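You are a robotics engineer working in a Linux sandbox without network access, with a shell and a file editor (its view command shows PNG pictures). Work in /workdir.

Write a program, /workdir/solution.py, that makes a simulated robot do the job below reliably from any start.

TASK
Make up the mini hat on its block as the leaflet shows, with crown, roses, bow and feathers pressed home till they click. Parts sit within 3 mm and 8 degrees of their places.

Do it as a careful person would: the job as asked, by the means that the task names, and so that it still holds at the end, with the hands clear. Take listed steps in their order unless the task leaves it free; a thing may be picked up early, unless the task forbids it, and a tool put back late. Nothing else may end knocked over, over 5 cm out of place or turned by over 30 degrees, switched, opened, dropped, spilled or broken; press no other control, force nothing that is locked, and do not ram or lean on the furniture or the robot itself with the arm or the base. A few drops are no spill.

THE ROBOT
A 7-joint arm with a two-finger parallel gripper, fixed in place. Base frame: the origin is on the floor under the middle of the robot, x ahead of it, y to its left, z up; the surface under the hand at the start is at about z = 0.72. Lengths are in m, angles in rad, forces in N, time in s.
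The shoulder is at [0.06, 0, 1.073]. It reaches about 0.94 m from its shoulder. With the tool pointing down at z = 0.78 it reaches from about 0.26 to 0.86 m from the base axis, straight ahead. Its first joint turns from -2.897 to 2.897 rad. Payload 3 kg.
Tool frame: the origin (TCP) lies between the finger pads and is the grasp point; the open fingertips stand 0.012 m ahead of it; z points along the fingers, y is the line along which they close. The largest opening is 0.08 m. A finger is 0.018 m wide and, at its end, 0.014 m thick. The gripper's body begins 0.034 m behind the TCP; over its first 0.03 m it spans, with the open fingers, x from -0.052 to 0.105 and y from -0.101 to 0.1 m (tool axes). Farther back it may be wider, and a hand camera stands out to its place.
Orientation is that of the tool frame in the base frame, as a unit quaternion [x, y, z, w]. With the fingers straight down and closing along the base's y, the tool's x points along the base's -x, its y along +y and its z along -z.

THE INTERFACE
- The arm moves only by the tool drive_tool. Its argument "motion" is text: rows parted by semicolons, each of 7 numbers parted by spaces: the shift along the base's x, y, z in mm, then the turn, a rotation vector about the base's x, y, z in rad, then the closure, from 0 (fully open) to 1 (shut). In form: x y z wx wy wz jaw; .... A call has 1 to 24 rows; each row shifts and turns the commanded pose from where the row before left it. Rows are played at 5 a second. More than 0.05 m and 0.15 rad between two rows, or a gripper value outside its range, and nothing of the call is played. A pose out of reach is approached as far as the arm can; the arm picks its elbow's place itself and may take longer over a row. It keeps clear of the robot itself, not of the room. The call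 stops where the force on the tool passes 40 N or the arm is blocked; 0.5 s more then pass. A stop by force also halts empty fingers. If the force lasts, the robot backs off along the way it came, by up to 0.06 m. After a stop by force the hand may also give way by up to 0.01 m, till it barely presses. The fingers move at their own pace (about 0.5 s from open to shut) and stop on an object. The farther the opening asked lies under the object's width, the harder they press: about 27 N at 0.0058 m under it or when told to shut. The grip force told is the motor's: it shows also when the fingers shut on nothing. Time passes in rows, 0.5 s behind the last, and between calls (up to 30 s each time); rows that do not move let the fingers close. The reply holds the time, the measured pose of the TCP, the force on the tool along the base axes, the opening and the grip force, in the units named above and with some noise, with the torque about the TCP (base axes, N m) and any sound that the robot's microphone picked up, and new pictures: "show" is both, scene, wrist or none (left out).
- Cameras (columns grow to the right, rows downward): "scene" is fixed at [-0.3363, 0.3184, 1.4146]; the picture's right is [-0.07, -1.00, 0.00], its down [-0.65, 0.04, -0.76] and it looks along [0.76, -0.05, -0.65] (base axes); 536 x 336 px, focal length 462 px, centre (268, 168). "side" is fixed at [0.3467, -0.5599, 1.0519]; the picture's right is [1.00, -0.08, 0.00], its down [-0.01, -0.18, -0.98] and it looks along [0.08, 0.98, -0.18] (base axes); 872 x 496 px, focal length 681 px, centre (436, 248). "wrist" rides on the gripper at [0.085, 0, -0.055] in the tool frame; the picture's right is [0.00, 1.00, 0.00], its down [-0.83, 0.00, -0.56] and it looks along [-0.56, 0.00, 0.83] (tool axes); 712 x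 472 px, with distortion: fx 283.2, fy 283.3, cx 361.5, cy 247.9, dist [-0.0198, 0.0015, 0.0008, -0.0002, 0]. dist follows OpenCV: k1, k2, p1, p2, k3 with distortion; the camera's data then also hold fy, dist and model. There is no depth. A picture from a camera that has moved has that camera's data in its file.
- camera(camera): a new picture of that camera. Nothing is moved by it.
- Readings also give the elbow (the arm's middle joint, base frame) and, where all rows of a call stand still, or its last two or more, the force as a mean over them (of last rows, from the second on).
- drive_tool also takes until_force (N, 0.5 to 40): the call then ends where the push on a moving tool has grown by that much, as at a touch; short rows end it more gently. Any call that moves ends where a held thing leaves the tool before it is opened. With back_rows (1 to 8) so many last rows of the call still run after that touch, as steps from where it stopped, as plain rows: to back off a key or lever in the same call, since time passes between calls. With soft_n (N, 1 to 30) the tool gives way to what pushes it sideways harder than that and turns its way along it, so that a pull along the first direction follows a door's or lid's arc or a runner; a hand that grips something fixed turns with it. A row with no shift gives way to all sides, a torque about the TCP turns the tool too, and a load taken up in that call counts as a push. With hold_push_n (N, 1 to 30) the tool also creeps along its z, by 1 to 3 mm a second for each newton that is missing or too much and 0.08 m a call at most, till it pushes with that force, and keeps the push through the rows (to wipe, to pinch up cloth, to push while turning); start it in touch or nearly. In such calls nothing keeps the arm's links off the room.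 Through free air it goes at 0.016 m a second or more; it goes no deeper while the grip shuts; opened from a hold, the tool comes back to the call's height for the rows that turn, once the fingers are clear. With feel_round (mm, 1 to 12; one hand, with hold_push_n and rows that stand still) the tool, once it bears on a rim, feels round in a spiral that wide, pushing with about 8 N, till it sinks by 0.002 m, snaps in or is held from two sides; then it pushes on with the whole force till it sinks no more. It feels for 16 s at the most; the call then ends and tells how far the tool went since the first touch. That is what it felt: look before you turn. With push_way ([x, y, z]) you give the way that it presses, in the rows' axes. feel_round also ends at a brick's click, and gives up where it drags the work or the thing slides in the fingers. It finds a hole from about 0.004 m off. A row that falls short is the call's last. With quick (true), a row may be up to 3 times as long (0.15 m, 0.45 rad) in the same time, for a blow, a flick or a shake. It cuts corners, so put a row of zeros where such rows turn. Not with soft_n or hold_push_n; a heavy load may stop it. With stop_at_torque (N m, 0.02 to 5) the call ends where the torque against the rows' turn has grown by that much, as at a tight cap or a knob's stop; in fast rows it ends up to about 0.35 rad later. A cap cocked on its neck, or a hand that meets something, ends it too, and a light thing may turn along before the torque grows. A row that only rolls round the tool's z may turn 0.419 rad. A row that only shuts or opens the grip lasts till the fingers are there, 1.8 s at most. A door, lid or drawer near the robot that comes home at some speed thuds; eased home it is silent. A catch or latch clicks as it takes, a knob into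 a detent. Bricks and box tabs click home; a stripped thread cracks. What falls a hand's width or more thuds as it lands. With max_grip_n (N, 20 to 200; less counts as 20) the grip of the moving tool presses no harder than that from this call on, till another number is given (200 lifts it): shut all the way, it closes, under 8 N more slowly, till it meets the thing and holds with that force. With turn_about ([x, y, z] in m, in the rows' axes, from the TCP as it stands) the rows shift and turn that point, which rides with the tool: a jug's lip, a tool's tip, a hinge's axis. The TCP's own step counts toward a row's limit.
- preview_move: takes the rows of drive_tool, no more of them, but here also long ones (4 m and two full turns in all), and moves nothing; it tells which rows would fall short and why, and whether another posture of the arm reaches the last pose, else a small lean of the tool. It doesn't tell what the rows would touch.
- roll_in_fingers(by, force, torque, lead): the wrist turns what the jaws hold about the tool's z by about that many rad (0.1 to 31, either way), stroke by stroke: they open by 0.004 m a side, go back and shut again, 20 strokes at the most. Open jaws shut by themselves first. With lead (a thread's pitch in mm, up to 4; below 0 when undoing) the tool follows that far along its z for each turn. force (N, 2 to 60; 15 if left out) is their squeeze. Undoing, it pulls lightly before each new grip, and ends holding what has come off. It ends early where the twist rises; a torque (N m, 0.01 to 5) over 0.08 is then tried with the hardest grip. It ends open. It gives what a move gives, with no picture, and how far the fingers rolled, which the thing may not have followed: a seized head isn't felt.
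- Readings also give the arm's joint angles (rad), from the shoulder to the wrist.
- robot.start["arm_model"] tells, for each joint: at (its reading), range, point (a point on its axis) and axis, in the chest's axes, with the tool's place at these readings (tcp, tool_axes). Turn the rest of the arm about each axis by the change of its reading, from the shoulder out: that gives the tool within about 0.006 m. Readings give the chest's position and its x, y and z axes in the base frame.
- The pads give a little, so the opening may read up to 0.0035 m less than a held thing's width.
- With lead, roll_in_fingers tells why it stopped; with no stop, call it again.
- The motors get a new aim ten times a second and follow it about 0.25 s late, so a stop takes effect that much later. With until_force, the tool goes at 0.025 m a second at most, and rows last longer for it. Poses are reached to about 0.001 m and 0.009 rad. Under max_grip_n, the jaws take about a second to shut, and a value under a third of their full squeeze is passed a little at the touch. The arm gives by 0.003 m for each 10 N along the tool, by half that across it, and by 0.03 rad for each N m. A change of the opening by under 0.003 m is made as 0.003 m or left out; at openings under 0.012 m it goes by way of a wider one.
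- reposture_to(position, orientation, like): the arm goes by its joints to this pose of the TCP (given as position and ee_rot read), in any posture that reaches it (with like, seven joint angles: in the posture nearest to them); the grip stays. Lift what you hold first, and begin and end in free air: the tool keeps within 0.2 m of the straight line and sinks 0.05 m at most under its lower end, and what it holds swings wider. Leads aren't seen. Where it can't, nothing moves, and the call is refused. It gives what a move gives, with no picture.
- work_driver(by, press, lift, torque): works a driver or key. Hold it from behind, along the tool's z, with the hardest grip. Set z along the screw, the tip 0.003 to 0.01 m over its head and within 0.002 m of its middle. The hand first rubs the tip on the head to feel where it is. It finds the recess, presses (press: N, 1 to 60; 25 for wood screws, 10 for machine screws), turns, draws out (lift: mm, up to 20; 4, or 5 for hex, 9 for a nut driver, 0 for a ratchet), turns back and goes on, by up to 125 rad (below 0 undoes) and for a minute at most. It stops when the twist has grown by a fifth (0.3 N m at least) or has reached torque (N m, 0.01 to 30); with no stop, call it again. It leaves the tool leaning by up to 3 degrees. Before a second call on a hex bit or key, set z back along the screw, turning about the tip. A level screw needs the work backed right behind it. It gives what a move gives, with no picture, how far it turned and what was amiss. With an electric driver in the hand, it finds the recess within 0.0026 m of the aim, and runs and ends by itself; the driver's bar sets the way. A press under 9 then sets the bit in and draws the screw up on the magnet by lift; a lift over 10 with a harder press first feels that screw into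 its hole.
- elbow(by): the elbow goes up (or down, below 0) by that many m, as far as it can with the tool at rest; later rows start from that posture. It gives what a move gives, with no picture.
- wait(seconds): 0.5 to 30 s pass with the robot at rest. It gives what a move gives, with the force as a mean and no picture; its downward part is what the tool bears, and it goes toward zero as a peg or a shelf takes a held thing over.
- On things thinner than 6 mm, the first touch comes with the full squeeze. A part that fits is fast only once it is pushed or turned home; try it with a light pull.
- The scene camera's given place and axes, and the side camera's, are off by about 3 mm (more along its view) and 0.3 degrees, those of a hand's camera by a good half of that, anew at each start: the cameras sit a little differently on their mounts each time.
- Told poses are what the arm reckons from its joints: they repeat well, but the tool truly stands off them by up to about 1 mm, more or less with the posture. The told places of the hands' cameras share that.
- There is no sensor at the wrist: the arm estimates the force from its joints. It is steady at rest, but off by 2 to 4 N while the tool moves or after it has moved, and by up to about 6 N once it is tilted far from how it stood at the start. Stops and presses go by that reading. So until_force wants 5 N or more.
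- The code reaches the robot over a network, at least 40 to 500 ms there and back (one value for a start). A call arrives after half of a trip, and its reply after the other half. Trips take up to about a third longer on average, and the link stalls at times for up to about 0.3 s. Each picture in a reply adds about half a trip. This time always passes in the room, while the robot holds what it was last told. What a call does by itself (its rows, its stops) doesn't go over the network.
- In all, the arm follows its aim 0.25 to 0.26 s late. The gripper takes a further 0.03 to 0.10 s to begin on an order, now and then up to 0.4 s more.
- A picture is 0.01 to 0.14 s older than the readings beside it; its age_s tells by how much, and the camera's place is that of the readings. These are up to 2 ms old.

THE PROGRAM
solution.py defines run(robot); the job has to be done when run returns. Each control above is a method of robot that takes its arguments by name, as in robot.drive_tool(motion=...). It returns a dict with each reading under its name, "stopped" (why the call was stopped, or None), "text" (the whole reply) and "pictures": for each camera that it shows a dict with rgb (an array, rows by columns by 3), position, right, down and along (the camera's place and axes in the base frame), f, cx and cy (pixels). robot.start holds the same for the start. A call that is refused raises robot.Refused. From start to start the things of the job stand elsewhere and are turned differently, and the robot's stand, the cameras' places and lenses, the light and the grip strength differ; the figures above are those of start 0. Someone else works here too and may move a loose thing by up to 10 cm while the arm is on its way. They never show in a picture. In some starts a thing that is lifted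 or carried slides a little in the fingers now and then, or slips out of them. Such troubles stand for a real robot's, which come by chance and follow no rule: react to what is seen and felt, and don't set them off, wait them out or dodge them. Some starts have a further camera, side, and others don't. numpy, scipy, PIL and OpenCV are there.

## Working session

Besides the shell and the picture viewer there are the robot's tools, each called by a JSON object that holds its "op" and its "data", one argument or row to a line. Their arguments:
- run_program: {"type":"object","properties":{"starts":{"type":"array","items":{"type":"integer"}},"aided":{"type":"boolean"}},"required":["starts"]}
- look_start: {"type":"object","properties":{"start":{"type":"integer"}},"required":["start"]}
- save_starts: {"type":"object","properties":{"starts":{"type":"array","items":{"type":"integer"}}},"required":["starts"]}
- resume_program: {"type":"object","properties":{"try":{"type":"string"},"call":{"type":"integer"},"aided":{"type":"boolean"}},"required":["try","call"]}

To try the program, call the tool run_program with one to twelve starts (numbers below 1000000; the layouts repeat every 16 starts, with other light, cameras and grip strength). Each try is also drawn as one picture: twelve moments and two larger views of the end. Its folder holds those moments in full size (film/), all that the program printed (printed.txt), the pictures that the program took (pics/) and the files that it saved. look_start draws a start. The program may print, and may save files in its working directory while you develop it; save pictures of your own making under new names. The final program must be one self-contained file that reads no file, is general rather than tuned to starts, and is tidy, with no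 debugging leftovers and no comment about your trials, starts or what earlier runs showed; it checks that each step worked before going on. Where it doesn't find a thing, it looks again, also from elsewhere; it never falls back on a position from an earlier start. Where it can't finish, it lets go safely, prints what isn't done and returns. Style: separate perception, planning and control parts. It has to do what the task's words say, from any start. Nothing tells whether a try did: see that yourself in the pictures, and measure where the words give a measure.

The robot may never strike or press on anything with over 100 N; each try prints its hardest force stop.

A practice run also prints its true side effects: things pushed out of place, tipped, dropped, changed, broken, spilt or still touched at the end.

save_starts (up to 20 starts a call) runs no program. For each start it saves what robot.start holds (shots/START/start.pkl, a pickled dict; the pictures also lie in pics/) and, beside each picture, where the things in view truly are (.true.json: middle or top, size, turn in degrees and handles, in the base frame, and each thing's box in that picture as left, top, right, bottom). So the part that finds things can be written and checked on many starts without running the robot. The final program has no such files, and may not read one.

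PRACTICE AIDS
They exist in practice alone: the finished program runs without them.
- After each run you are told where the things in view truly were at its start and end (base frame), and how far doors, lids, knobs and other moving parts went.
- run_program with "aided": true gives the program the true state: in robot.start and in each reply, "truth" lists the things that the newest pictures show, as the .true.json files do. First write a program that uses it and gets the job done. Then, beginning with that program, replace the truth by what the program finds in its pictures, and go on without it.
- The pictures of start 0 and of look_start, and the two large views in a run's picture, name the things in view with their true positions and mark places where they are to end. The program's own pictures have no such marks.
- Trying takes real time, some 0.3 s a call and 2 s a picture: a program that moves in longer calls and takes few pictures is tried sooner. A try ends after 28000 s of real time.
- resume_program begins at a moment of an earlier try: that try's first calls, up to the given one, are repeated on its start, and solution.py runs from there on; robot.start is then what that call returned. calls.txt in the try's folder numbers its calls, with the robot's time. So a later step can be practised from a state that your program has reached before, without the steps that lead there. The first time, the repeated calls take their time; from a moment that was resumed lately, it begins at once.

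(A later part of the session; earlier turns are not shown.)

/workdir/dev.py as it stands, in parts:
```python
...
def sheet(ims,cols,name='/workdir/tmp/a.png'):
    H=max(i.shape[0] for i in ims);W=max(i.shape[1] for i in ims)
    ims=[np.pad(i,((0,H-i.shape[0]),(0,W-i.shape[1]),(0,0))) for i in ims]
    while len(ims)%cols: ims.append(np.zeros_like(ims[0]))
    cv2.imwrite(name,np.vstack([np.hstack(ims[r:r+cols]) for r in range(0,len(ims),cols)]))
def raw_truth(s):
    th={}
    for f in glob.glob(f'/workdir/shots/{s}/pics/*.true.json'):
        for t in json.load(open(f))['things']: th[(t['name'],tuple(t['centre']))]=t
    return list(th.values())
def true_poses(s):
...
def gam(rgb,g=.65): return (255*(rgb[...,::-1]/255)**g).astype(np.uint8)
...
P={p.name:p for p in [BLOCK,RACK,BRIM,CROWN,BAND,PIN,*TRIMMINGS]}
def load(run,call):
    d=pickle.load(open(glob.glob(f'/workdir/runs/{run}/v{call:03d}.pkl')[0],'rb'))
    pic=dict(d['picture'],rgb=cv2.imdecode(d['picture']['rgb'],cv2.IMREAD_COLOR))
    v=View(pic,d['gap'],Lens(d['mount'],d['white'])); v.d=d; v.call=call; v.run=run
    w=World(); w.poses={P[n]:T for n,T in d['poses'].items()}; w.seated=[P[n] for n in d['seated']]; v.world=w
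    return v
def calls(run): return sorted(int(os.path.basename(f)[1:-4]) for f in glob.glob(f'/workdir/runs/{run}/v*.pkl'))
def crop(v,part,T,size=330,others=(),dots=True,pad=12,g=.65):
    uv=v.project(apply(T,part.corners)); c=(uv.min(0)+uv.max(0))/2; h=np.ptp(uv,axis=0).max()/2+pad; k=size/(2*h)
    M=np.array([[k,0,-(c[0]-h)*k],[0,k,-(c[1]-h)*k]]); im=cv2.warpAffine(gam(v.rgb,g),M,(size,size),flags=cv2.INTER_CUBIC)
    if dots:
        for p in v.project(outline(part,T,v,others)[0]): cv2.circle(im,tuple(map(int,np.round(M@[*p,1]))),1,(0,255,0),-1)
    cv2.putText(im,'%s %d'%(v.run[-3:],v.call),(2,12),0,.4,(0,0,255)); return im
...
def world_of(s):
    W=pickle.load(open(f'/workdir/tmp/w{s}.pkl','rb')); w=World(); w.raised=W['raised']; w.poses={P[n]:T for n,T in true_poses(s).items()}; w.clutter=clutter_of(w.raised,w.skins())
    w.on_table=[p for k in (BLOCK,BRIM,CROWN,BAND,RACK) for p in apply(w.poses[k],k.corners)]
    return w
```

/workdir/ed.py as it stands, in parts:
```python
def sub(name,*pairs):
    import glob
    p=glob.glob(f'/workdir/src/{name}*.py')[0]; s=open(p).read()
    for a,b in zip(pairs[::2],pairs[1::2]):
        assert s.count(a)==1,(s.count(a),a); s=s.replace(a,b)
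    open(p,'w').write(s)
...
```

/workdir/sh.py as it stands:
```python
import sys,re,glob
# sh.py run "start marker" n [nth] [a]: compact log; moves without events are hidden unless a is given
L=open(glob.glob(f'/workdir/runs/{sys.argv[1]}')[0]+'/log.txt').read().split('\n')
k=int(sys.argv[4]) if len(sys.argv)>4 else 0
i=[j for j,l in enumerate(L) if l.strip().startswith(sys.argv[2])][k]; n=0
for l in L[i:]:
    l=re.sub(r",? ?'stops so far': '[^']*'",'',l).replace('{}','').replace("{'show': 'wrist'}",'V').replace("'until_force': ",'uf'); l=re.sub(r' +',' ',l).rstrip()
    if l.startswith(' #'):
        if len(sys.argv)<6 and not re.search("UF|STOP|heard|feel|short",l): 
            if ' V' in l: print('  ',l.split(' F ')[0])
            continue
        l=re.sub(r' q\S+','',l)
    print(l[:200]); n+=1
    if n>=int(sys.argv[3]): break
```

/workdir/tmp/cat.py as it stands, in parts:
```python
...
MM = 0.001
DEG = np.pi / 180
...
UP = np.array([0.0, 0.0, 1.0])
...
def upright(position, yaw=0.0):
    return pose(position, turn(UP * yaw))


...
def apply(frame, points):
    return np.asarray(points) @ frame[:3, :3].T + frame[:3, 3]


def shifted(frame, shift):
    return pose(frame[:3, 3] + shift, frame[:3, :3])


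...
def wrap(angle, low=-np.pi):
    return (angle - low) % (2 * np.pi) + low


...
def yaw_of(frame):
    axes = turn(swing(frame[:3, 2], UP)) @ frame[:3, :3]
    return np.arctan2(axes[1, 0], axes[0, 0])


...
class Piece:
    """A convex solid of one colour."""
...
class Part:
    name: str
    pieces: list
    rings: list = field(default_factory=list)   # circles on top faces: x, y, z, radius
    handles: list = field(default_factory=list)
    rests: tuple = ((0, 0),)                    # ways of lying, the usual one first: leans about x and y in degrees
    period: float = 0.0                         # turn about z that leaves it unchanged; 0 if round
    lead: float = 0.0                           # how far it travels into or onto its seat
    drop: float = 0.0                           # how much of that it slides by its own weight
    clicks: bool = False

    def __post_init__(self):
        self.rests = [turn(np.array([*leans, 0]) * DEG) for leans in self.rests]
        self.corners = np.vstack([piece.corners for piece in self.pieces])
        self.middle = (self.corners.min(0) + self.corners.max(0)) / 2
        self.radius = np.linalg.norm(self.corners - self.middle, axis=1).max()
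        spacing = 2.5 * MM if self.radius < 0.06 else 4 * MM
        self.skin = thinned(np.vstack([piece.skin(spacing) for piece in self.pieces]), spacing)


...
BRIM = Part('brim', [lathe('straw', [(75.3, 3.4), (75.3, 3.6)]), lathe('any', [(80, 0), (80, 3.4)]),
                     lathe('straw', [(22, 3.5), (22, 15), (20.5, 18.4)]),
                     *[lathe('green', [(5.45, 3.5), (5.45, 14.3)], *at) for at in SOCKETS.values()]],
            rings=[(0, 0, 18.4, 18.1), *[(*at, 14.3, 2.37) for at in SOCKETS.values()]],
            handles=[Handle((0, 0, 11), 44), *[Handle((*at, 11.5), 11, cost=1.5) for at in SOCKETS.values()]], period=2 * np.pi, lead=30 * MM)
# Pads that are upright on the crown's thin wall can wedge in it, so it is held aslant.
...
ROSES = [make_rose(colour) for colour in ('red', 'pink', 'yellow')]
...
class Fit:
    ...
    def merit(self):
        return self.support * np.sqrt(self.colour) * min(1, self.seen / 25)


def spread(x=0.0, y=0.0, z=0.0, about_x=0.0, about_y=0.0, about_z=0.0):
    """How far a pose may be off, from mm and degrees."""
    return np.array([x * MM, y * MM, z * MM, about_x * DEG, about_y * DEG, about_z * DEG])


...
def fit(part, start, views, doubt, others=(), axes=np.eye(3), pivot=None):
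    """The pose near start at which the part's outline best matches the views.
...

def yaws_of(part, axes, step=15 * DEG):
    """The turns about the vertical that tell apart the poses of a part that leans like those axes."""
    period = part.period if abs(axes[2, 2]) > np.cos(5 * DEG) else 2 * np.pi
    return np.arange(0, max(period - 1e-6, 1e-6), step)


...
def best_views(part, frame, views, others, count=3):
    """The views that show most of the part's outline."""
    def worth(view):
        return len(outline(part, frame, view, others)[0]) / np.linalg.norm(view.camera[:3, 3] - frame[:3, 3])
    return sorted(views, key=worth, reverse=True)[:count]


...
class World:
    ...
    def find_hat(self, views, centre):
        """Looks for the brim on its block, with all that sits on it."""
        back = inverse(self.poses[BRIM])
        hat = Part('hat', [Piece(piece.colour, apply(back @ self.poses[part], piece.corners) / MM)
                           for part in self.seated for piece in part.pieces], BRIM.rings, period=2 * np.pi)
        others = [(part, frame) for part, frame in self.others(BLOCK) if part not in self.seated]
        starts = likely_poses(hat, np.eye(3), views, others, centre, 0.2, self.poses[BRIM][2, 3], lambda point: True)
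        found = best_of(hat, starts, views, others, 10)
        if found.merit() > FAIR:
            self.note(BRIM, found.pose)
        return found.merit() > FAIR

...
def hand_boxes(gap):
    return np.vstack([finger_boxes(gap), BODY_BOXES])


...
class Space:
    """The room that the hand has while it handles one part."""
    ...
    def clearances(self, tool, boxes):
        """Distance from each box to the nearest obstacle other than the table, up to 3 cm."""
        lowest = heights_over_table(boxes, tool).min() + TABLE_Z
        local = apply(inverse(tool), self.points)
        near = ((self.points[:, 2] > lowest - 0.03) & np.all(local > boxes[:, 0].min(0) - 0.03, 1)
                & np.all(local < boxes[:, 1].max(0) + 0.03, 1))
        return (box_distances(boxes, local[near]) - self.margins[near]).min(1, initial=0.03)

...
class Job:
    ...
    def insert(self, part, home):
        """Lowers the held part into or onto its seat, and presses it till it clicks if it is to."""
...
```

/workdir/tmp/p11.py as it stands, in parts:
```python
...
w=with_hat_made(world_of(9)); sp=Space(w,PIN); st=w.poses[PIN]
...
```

```bash
cd /workdir && sed -n 60,70p runs/043_start119/log.txt | cut -c1-150; cat > tmp/by.py <<'E'
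import sys; sys.path.insert(0,'/workdir')
from dev import *
run='043_start119'
cs=calls(run); print(cs[:26])
vs=[load(run,c) for c in cs if 60<c<85]
print([v.call for v in vs])
T=true_poses(119)['brim']
vs=vs[-2:]
for y in np.arange(-10,125,5):
    f=fit(BRIM,upright(T[:3,3],y*DEG),vs,spread(1.5,1.5,about_z=7),[],pivot=BRIM.pieces[0].middle)
    print(y,'%.1f'%(yaw_of(f.pose)/DEG),'%.2f %.2f %.2f %d'%(f.merit(),f.support,f.colour,f.seen))
sheet([crop(v,BRIM,T,500) for v in vs],2)
E
python tmp/by.py
```

```text
  search pin [422.9 300.4 727.7 y22.3 t81.5] m0.54 (8.0s)
> withdraw
   #63 104s [588.1 239.2 1031.9 y180 l0] F [1.0, -1.4, -0.4] g79.9 q0.48    
   #64 106s [587.8 239.2 1031.5 y180 l0] F [-1.2, -1.3, 0.8] g79.9 q0.07 reposture_to   
   #66 110s [198.3 490.8 1032.1 y0 l0] F [1.1, -1.6, 0.5] g79.9 q0.62    
   #67 112s [199.2 490.5 898.6 y0 l0] F [0.9, -1.3, 0.9] g79.9 q0.54    
   #68 113s [199.4 490.3 898.7 y0 l0] F [1.4, -1.2, 0.8] g79.9 q0.54  {'show': 'wrist'}  
   #70 115s [275.0 516.9 899.6 y77 l0] F [-0.2, -1.4, 0.0] g79.9 q0.65    
   #71 116s [274.7 516.5 899.5 y76 l0] F [-0.2, -1.0, 0.2] g79.9 q0.65  {'show': 'wrist'}  
  search brim [218.9 556.4 720.0 y4.0 t0.0] m0.52 (2.4s)
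  find_again brim True [218.9 556.4 720.0 y4.0 t0.0] err(1.0 0.4 0.2) true y54 t0 (7.3s)
[4, 7, 10, 13, 16, 19, 24, 27, 30, 33, 36, 39, 42, 45, 51, 54, 57, 62, 68, 71, 78, 84, 90, 100, 103, 106]
[62, 68, 71, 78, 84]
-10 -8.7 0.03 0.70 0.00 104
-5 -8.6 0.04 0.70 0.00 104
0 3.4 0.34 0.77 0.20 113
5 3.5 0.34 0.76 0.19 113
10 4.7 0.30 0.71 0.18 114
15 4.9 0.29 0.70 0.17 114
20 16.6 0.11 0.63 0.03 113
25 21.2 0.00 0.62 0.00 112
30 26.4 0.05 0.59 0.01 111
35 32.7 0.08 0.58 0.02 111
40 41.6 0.12 0.69 0.03 108
45 41.9 0.11 0.69 0.03 107
50 53.7 0.33 0.77 0.19 117
55 53.9 0.33 0.77 0.18 117
60 54.6 0.31 0.73 0.18 118
65 54.7 0.31 0.73 0.18 119
70 70.8 0.01 0.62 0.00 113
75 74.6 0.02 0.56 0.00 112
80 79.8 0.09 0.57 0.02 112
85 82.6 0.09 0.59 0.02 111
90 91.4 0.09 0.66 0.02 107
95 91.5 0.10 0.66 0.02 107
100 103.6 0.31 0.74 0.18 118
105 103.8 0.31 0.74 0.17 118
110 104.7 0.29 0.70 0.17 118
115 104.7 0.29 0.70 0.17 118
120 120.8 0.00 0.62 0.00 112
```

```bash
cd /workdir && cat > tmp/by.py <<'E'
import sys; sys.path.insert(0,'/workdir')
from dev import *
run='043_start119'
vs=[load(run,c) for c in (68,71)]
T=shifted(true_poses(119)['brim'],(0.001,0.0005,0))
for y in np.arange(-11,125,15):
    f=fit(BRIM,upright(T[:3,3],y*DEG),vs,spread(1.5,1.5,about_z=7),[],pivot=BRIM.pieces[0].middle)
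    print(y,'%.1f'%(yaw_of(f.pose)/DEG),'%.2f %.2f %.2f %d'%(f.merit(),f.support,f.colour,f.seen))
sheet([crop(v,BRIM,T,500) for v in vs],2)
E
python tmp/by.py
```

```text
-11 -7.4 0.37 0.50 0.56 693
4 4.0 0.52 0.61 0.73 695
19 12.7 0.39 0.51 0.60 695
34 35.8 0.35 0.48 0.52 695
49 49.4 0.44 0.53 0.69 696
64 58.9 0.43 0.52 0.69 693
79 78.8 0.34 0.47 0.52 691
94 99.1 0.44 0.53 0.68 688
109 104.5 0.51 0.59 0.73 690
124 122.6 0.35 0.48 0.53 685
```

View /workdir/tmp/a.png

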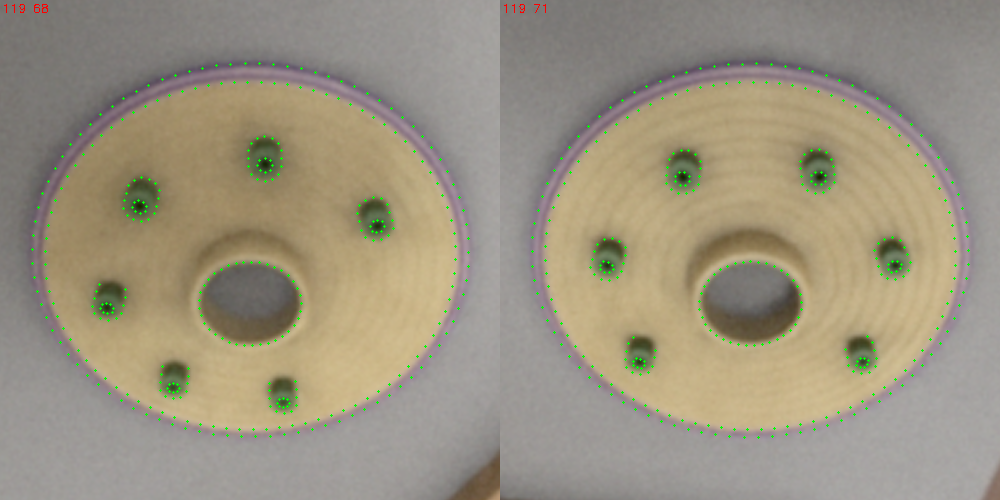

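```bash
cd /workdir && python sh.py 043_start119 "> insert red rose" 75 | cut -c1-170
```

```text
> insert red rose
 find_hole [ 0.4 -0.1 -0. ] (0.0s)
 #238 402s [396.7 385.7 779.5 y29 l1] F [0.3, -1.4, 4.2] g25.7 {uf7} UF
 #239 403s [396.7 385.7 779.5 y29 l1] F [0.3, -1.3, 4.3] g25.7 {uf8} UF
 #240 405s [396.8 385.9 779.5 y29 l1] F [0.4, -1.3, 3.7] g25.7 {uf15} UF
 #241 407s [396.9 386.1 779.3 y29 l1] F [0.2, -0.8, 4.8] g25.4 {uf22} UF
 #242 409s [397.1 386.0 778.5 y29 l1] F [1.0, -2.2, 5.6] g25.4 {uf30} UF
!! red rose: it did not click
> line_up red rose
    #247 414s [396.2 385.5 805.8 y29 l1]
 held red rose m0.65(s0.76 c0.73 n59) d[-0.6 0.1 -0.3] r[-0.2 -0.1 0. ]; m0.65(s0.79 c0.68 n62) d[-0. -0.1 -0.8] r[-0.8 0.4 0.1]; err(0.9 1.3 -0.3) true y33 t1
 confirm brim True [431.2 423.1 748.4 y34.4 t0.3] m0.48(s0.63 c0.59 n261) err(1.2 0.1 0.6) true y85 t0 (0.2s)
> insert red rose
 find_hole [ 0.4 0.2 -0. ] (0.0s)
 #251 420s [397.5 383.6 778.6 y30 l1] F [0.8, -1.2, 3.1] g25.4 {uf8} UF
 #252 422s [397.7 384.0 778.7 y30 l1] F [1.6, -0.8, 1.9] g25.4 {uf15} UF
 #253 423s [397.8 384.0 778.6 y30 l1] F [-0.5, -1.4, 3.1] g25.4 {uf22} UF
 #254 426s [397.8 384.0 778.6 y30 l1] F [-0.6, -1.4, 3.9] g25.4 {uf30} UF
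!! red rose: it did not click
> line_up red rose
    #259 430s [397.3 383.9 805.2 y30 l1]
 held red rose m0.62(s0.73 c0.74 n59) d[ 0.1 -0. -0. ] r[-0.1 0. -0. ]; m0.65(s0.76 c0.74 n59) d[ 0.1 -0.1 -0.1] r[-0.6 -0.1 -0.2]; err(0.9 1.0 -0.9) true y34 t1
 confirm brim True [430.9 421.5 748.4 y35.1 t0.3] m0.49(s0.64 c0.58 n261) err(0.9 -0.5 0.6) true y86 t0 (0.1s)
> insert red rose
 #261 434s [397.3 382.3 784.9 y31 l1] F [1.0, -0.3, 0.7] g25.4 {uf5} UF
 find_hole [ 0.2 0.7 -0. ] (0.0s)
 #263 437s [397.1 382.2 778.5 y31 l1] F [1.6, -0.7, 2.7] g25.4 {uf8} UF
 #264 439s [397.3 382.2 778.5 y31 l1] F [2.3, -1.4, 2.8] g25.4 {uf15} UF
 #265 440s [397.3 381.9 778.5 y31 l1] F [0.9, -2.0, 2.7] g25.4 {uf22} UF
 #266 443s [397.5 382.0 778.4 y31 l1] F [0.4, -1.4, 4.3] g25.4 {uf30} UF
!! red rose: it did not click
!! red rose: it does not go home
> set_down
 find_hole [ 0.3 0.4 -0. ] (0.0s)
> release
> find red rose
    #279 459s [514.3 127.1 939.6 y-0 l0]
    #282 462s [576.6 76.1 939.8 y77 l0]
    #285 467s [540.4 201.4 939.5 y-77 l0]
 confirm rack True [589.7 240.1 720.0 y-24.1 t0.0] m0.67(s0.77 c0.77 n232) err(0.7 0.1 0.0) true y-24 t0 (0.2s)
 search red rose [580.3 145.5 764.0 y-24.1 t0.0] m0.66 (0.5s)
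 find_again red rose True [580.3 145.5 764.0 y-24.1 t0.0] err(0.3 0.4 0.0) true y-24 t0 (0.7s)
> mount red rose
 plan red rose cost 0.5 h[ 0. 0. 11.] grip [0. 0. 6.] at [580.3 145.5 781.0 y5 l0] to [397.3 382.0 779.7 y31 l0] (1.0s)
> take red rose
    #289 475s [579.7 146.0 831.0 y5 l0]
 confirm red rose True [581.0 145.6 764.1 y-24.1 t0.0] m0.59(s0.61 c0.92 n56) err(1.0 0.5 0.1) true y-24 t0 (0.1s)
    #296 484s [581.2 145.5 811.1 y6 l0]
 held red rose m0.80(s0.87 c0.84 n59) d[ 0.2 -0. -0. ] r[-0. -0.2 -0. ]; m0.80(s0.88 c0.84 n59) d[ 0.1 -0.1 0. ] r[-0.2 -0.6 -0.2]; err(1.2 0.3 -0.1) true y-24 t0
> line_up red rose
 #299 489s [401.9 382.5 825.7 y30 l2] F [1.6, -1.1, 5.2] g25.4 STOP stopped in row 2: the force on the tool passed its limit at 48 N (the readings are from after the stop
!! red rose: the hand was stopped on its way
> set_down
 find_hole [-0.1 -0.4 -0. ] (0.0s)
> release
> find red rose
    #311 504s [513.5 126.5 938.3 y0 l0]
    #314 507s [574.9 75.2 939.0 y77 l0]
    #317 513s [541.3 202.8 939.3 y-77 l0]
 confirm rack True [589.7 240.0 720.0 y-24.1 t0.0] m0.66(s0.75 c0.76 n233) err(0.7 -0.0 0.0) true y-24 t0 (0.2s)
 search red rose [580.0 145.2 764.0 y-24.1 t0.0] m0.60 (0.5s)
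 find_again red rose True [580.0 145.2 764.0 y-24.1 t0.0] err(-0.0 0.2 -0.0) true y-24 t0 (0.7s)
> mount red rose
 plan red rose cost 0.5 h[ 0. 0. 11.] grip [0. 0. 6.] at [580.0 145.2 781.0 y5 l0] to [397.3 382.0 779.7 y31 l0] (1.0s)
> take red rose
    #321 520s [579.8 145.2 830.9 y5 l0]
 confirm red rose True [580.4 145.3 764.0 y-24.1 t0.0] m0.53(s0.57 c0.89 n56) err(0.4 0.3 0.0) true y-24 t0 (0.1s)
    #328 530s [580.1 145.1 810.6 y5 l0]
 held red rose m0.79(s0.87 c0.82 n60) d[-0. -0. -0.1] r[-0. -0.2 -0. ]; m0.79(s0.87 c0.82 n59) d[-0. -0. -0.1] r[-0.1 -0.6 -0. ]; err(0.4 0.2 -0.2) true y-24 t0
> line_up red rose
    #332 535s [397.0 382.7 803.9 y31 l0]
 held red rose m0.68(s0.80 c0.74 n60) d[-0.1 -0. 0. ] r[-0.1 -0.1 -0. ]; m0.71(s0.82 c0.75 n59) d[-0. -0. -0.] r[-0.9 -0.1 0.1]; err(0.5 0.9 0.1) true y35 t0
 confirm brim True [429.6 421.8 748.4 y36.1 t0.3] m0.50(s0.64 c0.61 n255) err(1.6 -0.1 0.6) true y87 t0 (0.1s)
> insert red rose
 find_hole [ 0.3 0.3 -0. ] (0.0s)
 #335 540s [397.2 381.5 778.6 y33 l0] F [0.7, -1.1, 2.5] g25.4 {uf7} UF
 #336 542s [397.2 381.5 778.6 y33 l0] F [1.0, -1.7, 2.3] g25.4 {uf8} UF
 #337 543s [397.3 381.5 778.6 y33 l1] F [1.1, -1.0, 2.0] g25.4 {uf15} UF
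 #338 545s [397.4 381.7 778.6 y33 l1] F [1.1, -0.9, 1.5] g25.4 {uf22} UF
 #339 547s [397.5 381.9 778.3 y33 l1] F [1.6, -0.4, 3.7] g25.4 {uf30} UF
!! red rose: it did not click
> line_up red rose
    #344 552s [396.5 381.9 805.5 y32 l0]
 held red rose m0.63(s0.75 c0.71 n59) d[-0.4 0.1 0. ] r[-0.2 0.2 0. ]; m0.66(s0.77 c0.74 n61) d[-0.2 -0. -0.2] r[-0.9 0.9 -0.2]; err(1.2 1.7 -0.5) true y36 t2
 confirm brim True [429.8 421.3 748.4 y36.8 t0.3] m0.49(s0.64 c0.59 n258) err(1.8 -0.6 0.6) true y87 t0 (0.2s)
> insert red rose
 #346 556s [397.6 379.7 785.6 y34 l1] F [0.4, -0.4, 2.3] g25.4 {uf5} UF
 #349 560s [398.1 380.5 784.9 y33 l0] F [1.4, -0.1, 2.3] g25.4 {uf5} UF
 #352 563s [397.6 379.1 786.2 y33 l1] F [0.6, -0.6, 2.1] g25.4 {uf5} UF
```

```bash
cd /workdir && grep -n "#29[6-9]\|#30[0-2]\|#23[2-5] \|#329\|#33[0-2] " runs/043_start119/log.txt | cut -c1-330; sed -n '296,301p' runs/043_start119/calls.txt | cut -c1-600; sed -n '/#352 /,$p' runs/043_start119/log.txt | grep -v "^   #" | cut -c1-160 | head -50
```

```text
298:   #232 392s [580.2 144.7 830.5 y6 l0] F [0.7, -1.2, 0.5] g25.7 q-0.18    
299:   #233 395s [398.0 386.2 831.9 y30 l1] F [2.6, -2.1, 1.6] g25.7 q0.07    
300:   #234 396s [397.3 386.0 805.1 y30 l0] F [1.1, -0.3, 1.3] g25.7 q0.07    
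301:   #235 397s [397.6 385.8 805.1 y30 l0] F [1.0, -0.6, 1.4] g25.7 q0.07  {'show': 'wrist'}  
387:   #296 484s [581.2 145.5 811.1 y6 l0] F [2.1, -0.5, -0.3] g25.4 q-0.15  {'show': 'wrist'}  
390:   #297 485s [580.4 145.9 830.7 y6 l0] F [0.5, -0.6, 0.5] g25.4 q-0.16    
391:   #298 488s [398.2 381.7 831.4 y31 l0] F [1.5, -1.5, 1.3] g25.4 q0.10    
392:   #299 489s [401.9 382.5 825.7 y30 l2] F [1.6, -1.1, 5.2] g25.4 q0.08   STOP stopped in row 2: the force on the tool passed its limit at 48 N (the readings are from after the stop); the commanded pose is now the measured one {'stops so far': '1, the hardest at 48 N'}
395:   #300 490s [401.5 381.6 844.7 y30 l2] F [1.5, -0.4, 0.3] g25.4 q0.09    {'stops so far': '1, the hardest at 48 N'}
396:   #301 493s [581.2 145.8 846.3 y5 l0] F [1.4, 1.2, 0.7] g25.4 q-0.16    {'stops so far': '1, the hardest at 48 N'}
397:   #302 494s [581.9 146.0 806.4 y5 l0] F [1.0, -1.3, 0.9] g25.4 q-0.14    {'stops so far': '1, the hardest at 48 N'}
432:   #329 531s [580.0 145.8 830.8 y5 l0] F [0.9, -0.6, -0.3] g25.4 q-0.18    {'stops so far': '1, the hardest at 48 N'}
433:   #330 533s [397.3 380.9 831.1 y31 l0] F [1.4, -0.5, 0.3] g25.4 q0.07    {'stops so far': '1, the hardest at 48 N'}
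434:   #331 534s [396.9 382.5 804.9 y31 l1] F [1.5, -0.4, 0.9] g25.4 q0.07    {'stops so far': '1, the hardest at 48 N'}
435:   #332 535s [397.0 382.7 803.9 y31 l0] F [1.7, -0.3, 0.4] g25.4 q0.07  {'show': 'wrist'}  {'stops so far': '1, the hardest at 48 N'}
296 484.3 s drive_tool
297 485.3 s drive_tool
298 487.9 s drive_tool
299 489.1 s drive_tool
300 490.1 s drive_tool
301 492.6 s drive_tool
  find_hole [-0.2  1.1 -0. ] (0.0s)
!! red rose: it did not click
> line_up red rose
  held red rose m0.68(s0.80 c0.72 n59) d[-0.  -0.1 -0. ] r[-0.2  0.1 -0. ]; m0.69(s0.80 c0.75 n59) d[ 0.  -0.2  0. ] r[-0.8  0.3 -0.1]; err(1.4 1.2 -0.9) true y
  confirm brim True [429.5 421.2 748.4 y36.9 t0.3] m0.50(s0.64 c0.60 n250) err(1.5 -0.8 0.6) true y88 t0 (0.2s)
> insert red rose
  find_hole [ 0.   0.6 -0. ] (0.0s)
!! red rose: it did not click
!! red rose: it does not go home
> set_down
  find_hole [ 1.8  0.2 -0. ] (0.1s)
> release
> find red rose
  confirm rack True [591.0 240.0 720.0 y-24.6 t0.0] m0.49(s0.61 c0.62 n233) err(1.0 -0.0 0.0) true y-24 t0 (0.2s)
  search red rose [581.1 145.3 764.0 y-24.6 t0.0] m0.69 (0.3s)
  find_again red rose True [581.1 145.3 764.0 y-24.6 t0.0] err(0.1 0.2 -0.0) true y-24 t0 (0.4s)
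> mount red rose
  plan red rose cost 0.5 h[ 0.  0. 11.] grip [0. 0. 6.] at [581.1 145.3 781.0 y5 l0] to [397.2 380.5 779.8 y33 l0] (0.9s)
> take red rose
  confirm red rose True [581.5 144.9 764.1 y-24.6 t0.0] m0.60(s0.64 c0.90 n56) err(0.6 -0.1 0.1) true y-24 t0 (0.1s)
  held red rose m0.79(s0.85 c0.85 n59) d[-0.1 -0.  -0.1] r[-0.1 -0.1 -0. ]; m0.79(s0.86 c0.84 n59) d[-0.  -0.  -0.1] r[-0.3 -0.2 -0.1]; err(1.3 -0.3 -0.4) true 
> line_up red rose
  held red rose m0.77(s0.81 c0.90 n58) d[ 0.2 -0.1 -0.2] r[-0.  -0.4 -0. ]; m0.77(s0.82 c0.88 n58) d[ 0.1 -0.1 -0.1] r[-0.3 -1.5 -0. ]; err(1.1 -0.1 -0.5) true 
  confirm brim False [431.6 426.6 748.5 y35.5 t0.3] m0.00(s0.25 c0.00 n240) err(-75.4 151.7 -6.3) true y125 t27 (0.2s)
> set_down
  find_hole [ 0.1 -0.4 -0. ] (0.0s)
> release
> find brim
  find_again brim False  (23.3s)
  find_again brim False  (12.8s)
> withdraw
  find_again brim False  (21.5s)
> survey
> withdraw
> withdraw
  search rack [590.3 239.8 720.0 y155.5 t0.0] m0.51 (4.9s)
  confirm rack True [591.1 239.4 720.0 y155.5 t0.0] m0.43(s0.53 c0.67 n331) err(1.1 0.4 0.0) true y-24 t0 (0.2s)
  search left feather [601.7 334.6 764.0 y-22.9 t0.0] m0.51 (3.2s)
  search right feather [657.5 309.7 764.0 y-25.5 t0.0] m0.48 (1.8s)
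  search red rose [581.1 144.5 764.0 y-24.5 t0.0] m0.65 (1.2s)
  search pink rose [550.0 224.5 764.0 y-24.5 t0.0] m0.11 (1.2s)
  search yellow rose [525.9 170.7 764.0 y-24.5 t0.0] m0.57 (0.8s)
  search bow [605.5 199.3 764.0 y-24.2 t0.0] m0.49 (1.4s)
  search pin [416.3 244.8 727.7 y-56.2 t81.5] m0.51 (8.7s)
  search rack [591.9 239.1 720.0 y155.5 t0.0] m0.45 (2.2s)
  find_again rack True [591.9 239.1 720.0 y155.5 t0.0] err(1.9 0.1 0.0) true y-24 t0 (2.2s)
  search pin [416.0 243.3 727.7 y-58.5 t81.5] m0.76 (1.1s)
  find_again pin True [416.0 243.3 727.7 y-58.5 t81.5] err(0.0 0.0 0.1) true y34 t82 (1.1s)
!! red rose: the hat has been moved
> mount red rose
```

```bash
cd /workdir && ls runs/043_start119 runs/043_start119/film | grep -v "^v[0-9]" | head -40; cat > tmp/c1.py <<'E'
import sys; sys.path.insert(0,'/workdir')
from dev import *
run='043_start119'
v=load(run,332); w=world_of(7); w.poses=v.world.poses; w.seated=v.world.seated
sp=Space(w,ROSES[0])
for dz in (0.03,0.02,0.01,0,-0.025):
    print(dz,sp.clearances(shifted(v.tool,UP*dz),hand_boxes(0.0254))*1000)
sheet([gam(load(run,c).rgb) for c in (235,332)],2)
E
python tmp/c1.py
```

```text
runs/043_start119:
calls.txt
film
film.png
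log.txt
pics
printed.txt
solution.py
world.pkl

runs/043_start119/film:
00_0s.png
01_33s.png
02_76s.png
03_167s.png
04_209s.png
05_291s.png
06_362s.png
07_497s.png
08_612s.png
09_867s.png
10_1018s.png
11_1153s.png
0.03 [30.   30.   27.04 30.   30.   30.   30.   30.   30.  ]
0.02 [30.   30.   18.89 30.   30.   30.   30.   30.   30.  ]
0.01 [27.87 30.   12.25 26.73 30.   30.   30.   30.   30.  ]
0 [26.84 30.    9.66 18.18 30.   30.   30.   30.   30.  ]
-0.025 [ 8.52 25.85  5.83  7.99 15.13 30.   28.04 30.   30.  ]
```

View /workdir/tmp/a.png

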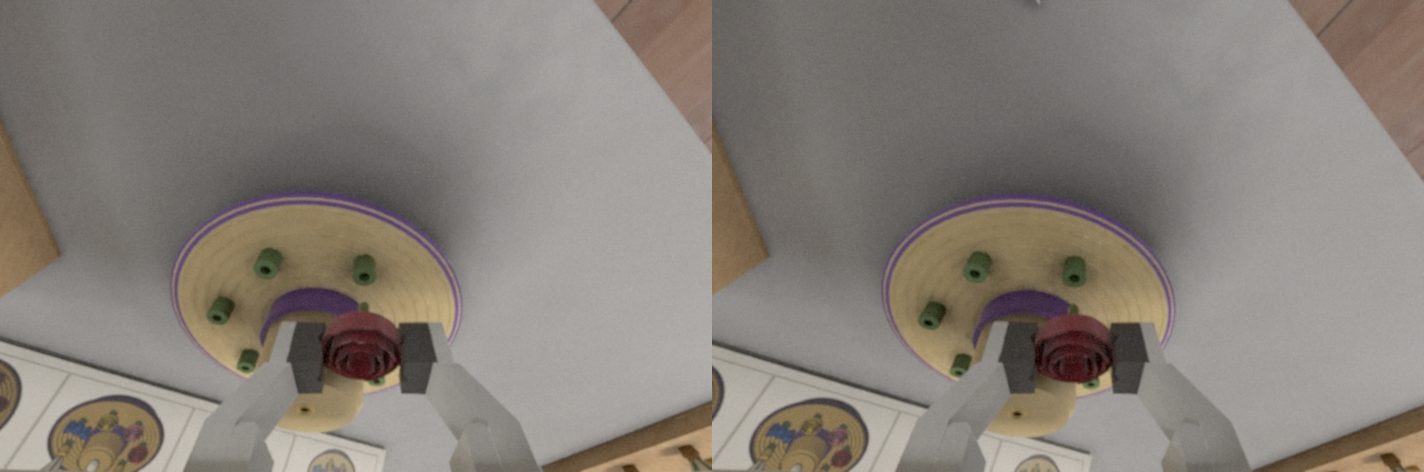

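```bash
cd /workdir && python - <<'E'
import cv2,numpy as np
ims=[cv2.imread(f'runs/043_start119/film/{n}.png') for n in ('06_362s','07_497s')]
print(ims[0].shape)
cv2.imwrite('tmp/a.png',np.hstack(ims))
E
python - <<'E'
import sys; sys.path.insert(0,'/workdir')
from dev import *
for t in raw_truth(7): 
    print(t['name'],t['centre'],t.get('size'),t['yaw'],t.get('tilt'))
E
```

```text
(400, 640, 3)
hat block [0.377, 0.398, 0.749] [0.124, 0.124, 0.058] 132.0 0
straw hat brim [0.218, 0.556, 0.729] [0.16, 0.16, 0.018] 54.0 0
hat band [0.387, 0.744, 0.726] [0.058, 0.058, 0.013] -93.0 0
pearl hatpin [0.407, 0.293, 0.725] [0.015, 0.015, 0.055] 115.0 82
straw hat crown [0.489, 0.537, 0.743] [0.051, 0.051, 0.046] -49.0 0
hat feather [0.604, 0.332, 0.799] [0.033, 0.012, 0.089] -24.0 0
hat rose [0.58, 0.146, 0.769] [0.027, 0.027, 0.028] -24.0 0
hat rose [0.55, 0.225, 0.769] [0.027, 0.027, 0.028] -24.0 0
hat rose [0.525, 0.17, 0.769] [0.027, 0.027, 0.028] -24.0 0
hat bow [0.604, 0.201, 0.768] [0.033, 0.012, 0.026] -24.0 0
hat feather [0.659, 0.308, 0.799] [0.033, 0.012, 0.089] -24.0 0
```

View /workdir/tmp/a.png

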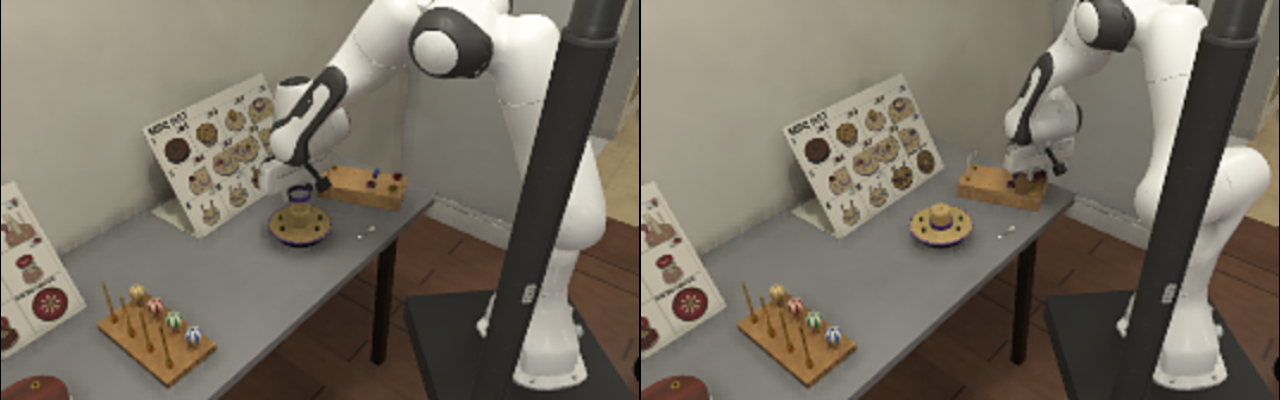

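```bash
cd /workdir && cat > src/t_48.py <<'E'
def run(robot):
    print(robot.start['position'], robot.start['joint angles'], robot.start['elbow'])
    for k in range(7):
        r = robot.drive_tool(motion='0 0 -2 0 0 0 1; 0 0 -2 0 0 0 1', until_force=8)
        print(r['position'], r['ee_rot'], r['ft_force'], r['ft_torque'], r['stopped'], r['joint angles'])
    r = robot.drive_tool(motion='0 0 0 0 0 0 1', show='both')
E
cp src/t_48.py solution.py
```

```text
(no output)
```

{"op": "resume_program", "data": {
  "try": "043_start119",
  "call": 298
}}

```text
start 119: the program ran to its end; ended at 497 s after 8 calls; force stops 0; side effects: ht rose red is still touched; picture: runs/044_start119/film.png
truly, at the start (base frame, m): hat block middle [0.377, 0.398, 0.749], turned 132.0 degrees; straw hat brim middle [0.218, 0.556, 0.729], turned 54.0 degrees; hat band middle [0.387, 0.744, 0.726], turned -93.0 degrees; pearl hatpin middle [0.407, 0.293, 0.725], turned 115.0 degrees; straw hat crown middle [0.489, 0.537, 0.743], turned -49.0 degrees; hat feather middle [0.604, 0.332, 0.799], turned -24.0 degrees; hat rose middle [0.58, 0.146, 0.769], turned -24.0 degrees; hat rose middle [0.55, 0.225, 0.769], turned -24.0 degrees; hat rose middle [0.525, 0.17, 0.769], turned -24.0 degrees; hat bow middle [0.605, 0.201, 0.768], turned -24.0 degrees; hat feather middle [0.659, 0.308, 0.799], turned -24.0 degrees; trimmings block middle [0.589, 0.24, 0.742], turned -24.0 degrees
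truly, at the end (base frame, m): hat block middle [0.429, 0.422, 0.749], turned 130.0 degrees; straw hat brim middle [0.43, 0.423, 0.757], turned 88.0 degrees; hat band middle [0.43, 0.422, 0.759], turned -39.0 degrees; pearl hatpin middle [0.407, 0.258, 0.725], turned 34.0 degrees; straw hat crown middle [0.43, 0.423, 0.775], turned 48.0 degrees; hat feather middle [0.604, 0.331, 0.799], turned -24.0 degrees; hat rose middle [0.397, 0.381, 0.81], turned 34.0 degrees; hat rose middle [0.549, 0.224, 0.769], turned -24.0 degrees; hat rose middle [0.525, 0.17, 0.769], turned -24.0 degrees; hat bow middle [0.604, 0.2, 0.768], turned -24.0 degrees; hat feather middle [0.659, 0.307, 0.799], turned -24.0 degrees; trimmings block middle [0.589, 0.24, 0.742], turned -24.0 degrees; mini hat leaflet middle [0.647, 0.603, 0.853], turned -43.0 degrees; little balloon middle [0.117, 0.697, 0.763], turned -45.0 degrees; little balloon middle [0.074, 0.654, 0.763], turned -45.0 degrees; little balloon middle [0.159, 0.739, 0.763], turned -45.0 degrees
[0.3981, 0.3815, 0.8316] [0.735, 0.325, 0.103, 2.358, -0.075, 0.466, -0.485] [0.187, 0.1261, 1.3458]
[0.3984, 0.3812, 0.8278] [-0.638, 0.77, -0.001, -0.003] [1.5, -1.2, 2.7] [0.1, 0.22, 0.04] None [0.735, 0.335, 0.101, 2.358, -0.077, 0.457, -0.483]
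[0.3985, 0.3812, 0.8272] [-0.637, 0.771, -0.003, 0.001] [2.5, -1.0, 2.2] [0.12, 0.33, 0.0] stopped in row 2: the force on the tool changed by as much as was asked; the commanded pose now lies on the row's line, as far along as the tool got [0.74, 0.333, 0.098, 2.361, -0.086, 0.447, -0.471]
[0.3987, 0.3812, 0.8271] [-0.635, 0.773, -0.001, 0.002] [1.0, -1.0, 1.9] [0.07, 0.19, -0.01] stopped in row 2: the force on the tool changed by as much as was asked; the commanded pose now lies on the row's line, as far along as the tool got [0.737, 0.335, 0.099, 2.363, -0.082, 0.443, -0.471]
[0.399, 0.3809, 0.8269] [-0.637, 0.771, -0.002, 0.0] [1.1, -0.4, 1.8] [-0.12, 0.09, 0.01] stopped in row 2: the force on the tool changed by as much as was asked; the commanded pose now lies on the row's line, as far along as the tool got [0.737, 0.337, 0.099, 2.358, -0.086, 0.452, -0.473]
[0.3989, 0.3809, 0.8267] [-0.638, 0.77, -0.001, 0.001] [1.6, -0.4, 1.2] [-0.01, 0.17, -0.01] stopped in row 2: the force on the tool changed by as much as was asked; the commanded pose now lies on the row's line, as far along as the tool got [0.733, 0.335, 0.101, 2.361, -0.084, 0.445, -0.48]
[0.3981, 0.3811, 0.8257] [-0.637, 0.771, -0.003, -0.002] [1.9, -2.4, 1.3] [0.19, 0.31, -0.14] stopped in row 2: the force on the tool changed by as much as was asked; the commanded pose now lies on the row's line, as far along as the tool got [0.737, 0.339, 0.099, 2.358, -0.087, 0.452, -0.469]
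[0.3978, 0.3815, 0.8218] [-0.637, 0.771, -0.003, -0.002] [2.4, -0.3, 1.7] [0.05, 0.44, -0.1] None [0.738, 0.349, 0.099, 2.356, -0.091, 0.443, -0.468]
```

```bash
cd /workdir && ls runs/044_start119/pics runs/044_start119/film; python - <<'E'
import cv2,numpy as np,glob
fs=sorted(glob.glob('runs/044_start119/pics/*.png'))[-2:]
ims=[cv2.imread(f) for f in fs]; ims=[cv2.resize(i,None,fx=472/i.shape[0],fy=472/i.shape[0]) for i in ims]
f=sorted(glob.glob('runs/044_start119/film/*.png'))[-1]; im=cv2.imread(f); print(im.shape)
cv2.imwrite('tmp/a.png',np.hstack(ims))
E
```

```text
runs/044_start119/film:
00_0s.png
01_16s.png
02_55s.png
03_76s.png
04_116s.png
05_177s.png
06_209s.png
07_261s.png
08_306s.png
09_362s.png
10_447s.png
11_497s.png

runs/044_start119/pics:
342_scene.json
342_scene.png
342_wrist.json
342_wrist.png
(400, 640, 3)
```

View /workdir/runs/044_start119/film.png

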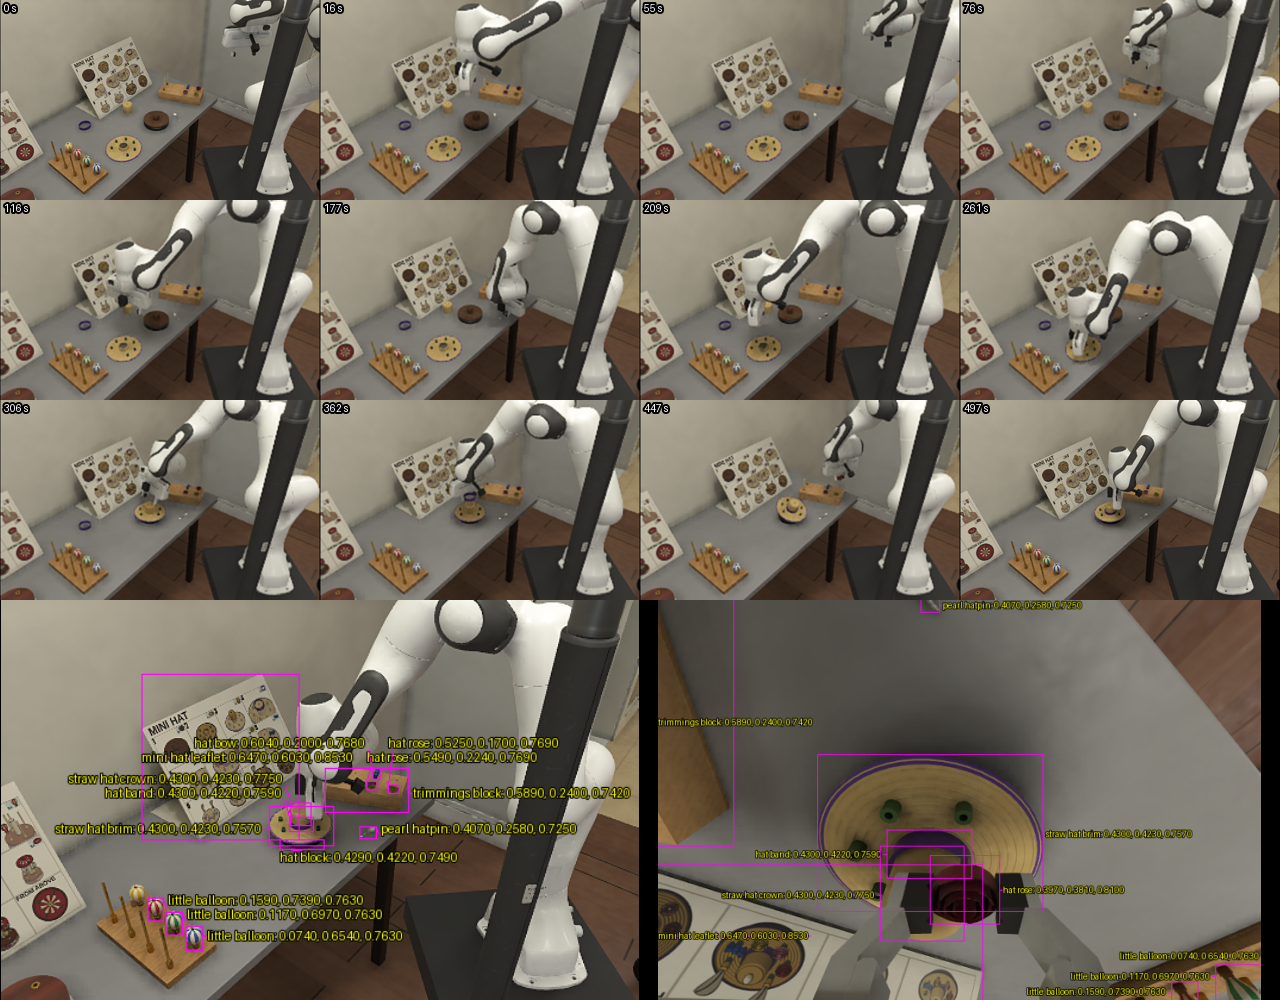

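```bash
cd /workdir && grep -c "did not click" runs/0[2-4]*/log.txt | grep -v ":0"; grep -h "^!!" runs/0{33,35,39,43}_*/log.txt | sort | uniq -c | sort -rn
```

```text
runs/021_start2/log.txt:1
runs/043_start119/log.txt:6
     22 !! The hat is made up.
      6 !! red rose: it did not click
      2 !! red rose: it does not go home
      2 !! pin: its tip did not find the hole
      2 !! brim: the hat has been moved
      1 !! red rose: the hat has been moved
      1 !! red rose: the hand was stopped on its way
      1 !! pin: the hat has been moved
      1 !! pin: the hand has no way to take it
      1 !! pin: a pose is out of reach
      1 !! band: it slipped out of the fingers
      1 !! Stopped: a pose is out of reach. Not done: 
```

```bash
cd /workdir && cat ed.py && python - <<'E'
from ed import *
sub('10',"    period: float = 0.0                         # turn about z that leaves it unchanged; 0 if round\n",
"    period: float = 0.0                         # turn about z that leaves it unchanged; 0 if round\n    yaw_step: float = 15 * DEG                  # spacing of the turns about z from which it is fitted\n",
"period=2 * np.pi, lead=30 * MM)","period=2 * np.pi, yaw_step=5 * DEG, lead=30 * MM)")
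sub('40',"def yaws_of(part, axes, step=15 * DEG):","def yaws_of(part, axes, step=None):",
"max(period - 1e-6, 1e-6), step)","max(period - 1e-6, 1e-6), step or part.yaw_step)",
"""        hat = Part('hat', [Piece(piece.colour, apply(back @ self.poses[part], piece.corners) / MM)
                           for part in self.seated for piece in part.pieces], BRIM.rings, period=2 * np.pi)
""","""        pieces = [Piece(piece.colour, apply(back @ self.poses[part], piece.corners) / MM)
                  for part in self.seated for piece in part.pieces]
        hat = Part('hat', pieces, BRIM.rings, period=BRIM.period, yaw_step=BRIM.yaw_step)
""")
E
cat > tmp/by2.py <<'E'
import sys; sys.path.insert(0,'/workdir')
from dev import *
runs=[os.path.basename(r) for r in sorted(glob.glob('/workdir/runs/0[34][3593]_*')) if os.path.exists(r+'/log.txt') and r[-12:-9]!='044']
runs=[r for r in runs if r[:3] in ('033','035','039','043')]
for run in runs[int(sys.argv[1])::2]:
    s=int(run.split('start')[1]); TP=true_poses(s); T=TP['brim']
    vs=[load(run,c) for c in calls(run)[:14]]
    others=[(P[n],TP[n]) for n in ('rack','block')]
    seen=best_views(BRIM,T,vs,others)
    rough=fit(BRIM,T,seen,spread(3,3,about_z=1),others,pivot=BRIM.pieces[0].middle).pose
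    R=[]
    for y in np.arange(2.5,360,5):
        f=fit(BRIM,rough@upright((0,0,0),y*DEG),seen,spread(1.5,1.5,about_z=7),others,pivot=BRIM.pieces[0].middle)
        R.append((wrap(yaw_of(f.pose)-yaw_of(T))/DEG,f.merit()))
    good=max([m for y,m in R if abs(y)<4],default=0); bad=max((m,y) for y,m in R if abs(y)>10)
    print(run,'true %.2f false %.2f at %.0f'%(good,*bad),flush=True)
E
(python tmp/by2.py 0 > tmp/o0 & python tmp/by2.py 1 > tmp/o1; wait); cat tmp/o0 tmp/o1
```

```text
def sub(name,*pairs):
    import glob
    p=glob.glob(f'/workdir/src/{name}*.py')[0]; s=open(p).read()
    for a,b in zip(pairs[::2],pairs[1::2]):
        assert s.count(a)==1,(s.count(a),a); s=s.replace(a,b)
    open(p,'w').write(s)
def between(name,a,b,new):
    import glob
    p=glob.glob(f'/workdir/src/{name}*.py')[0]; s=open(p).read()
    i=s.index(a); j=s.index(b,i) if b else len(s); open(p,'w').write(s[:i]+new+s[j:])
033_start36 true 0.66 false 0.62 at 50
033_start42 true 0.74 false 0.70 at -50
033_start46 true 0.72 false 0.69 at -50
035_start48 true 0.70 false 0.66 at 50
035_start55 true 0.58 false 0.55 at -50
035_start60 true 0.46 false 0.43 at -49
039_start64 true 0.73 false 0.68 at 50
039_start67 true 0.67 false 0.62 at -50
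039_start72 true 0.77 false 0.71 at -50
043_start114 true 0.72 false 0.65 at 50
043_start117 true 0.72 false 0.67 at 50
043_start122 true 0.69 false 0.65 at -50
033_start37 true 0.77 false 0.72 at -50
033_start43 true 0.68 false 0.64 at 50
033_start47 true 0.77 false 0.72 at 50
035_start50 true 0.58 false 0.53 at 50
035_start57 true 0.67 false 0.63 at 50
035_start61 true 0.66 false 0.64 at -50
039_start65 true 0.62 false 0.59 at -49
039_start70 true 0.60 false 0.57 at -50
039_start73 true 0.74 false 0.69 at 50
043_start116 true 0.67 false 0.64 at 50
043_start119 true 0.50 false 0.48 at -50
043_start123 true 0.73 false 0.69 at 50
```

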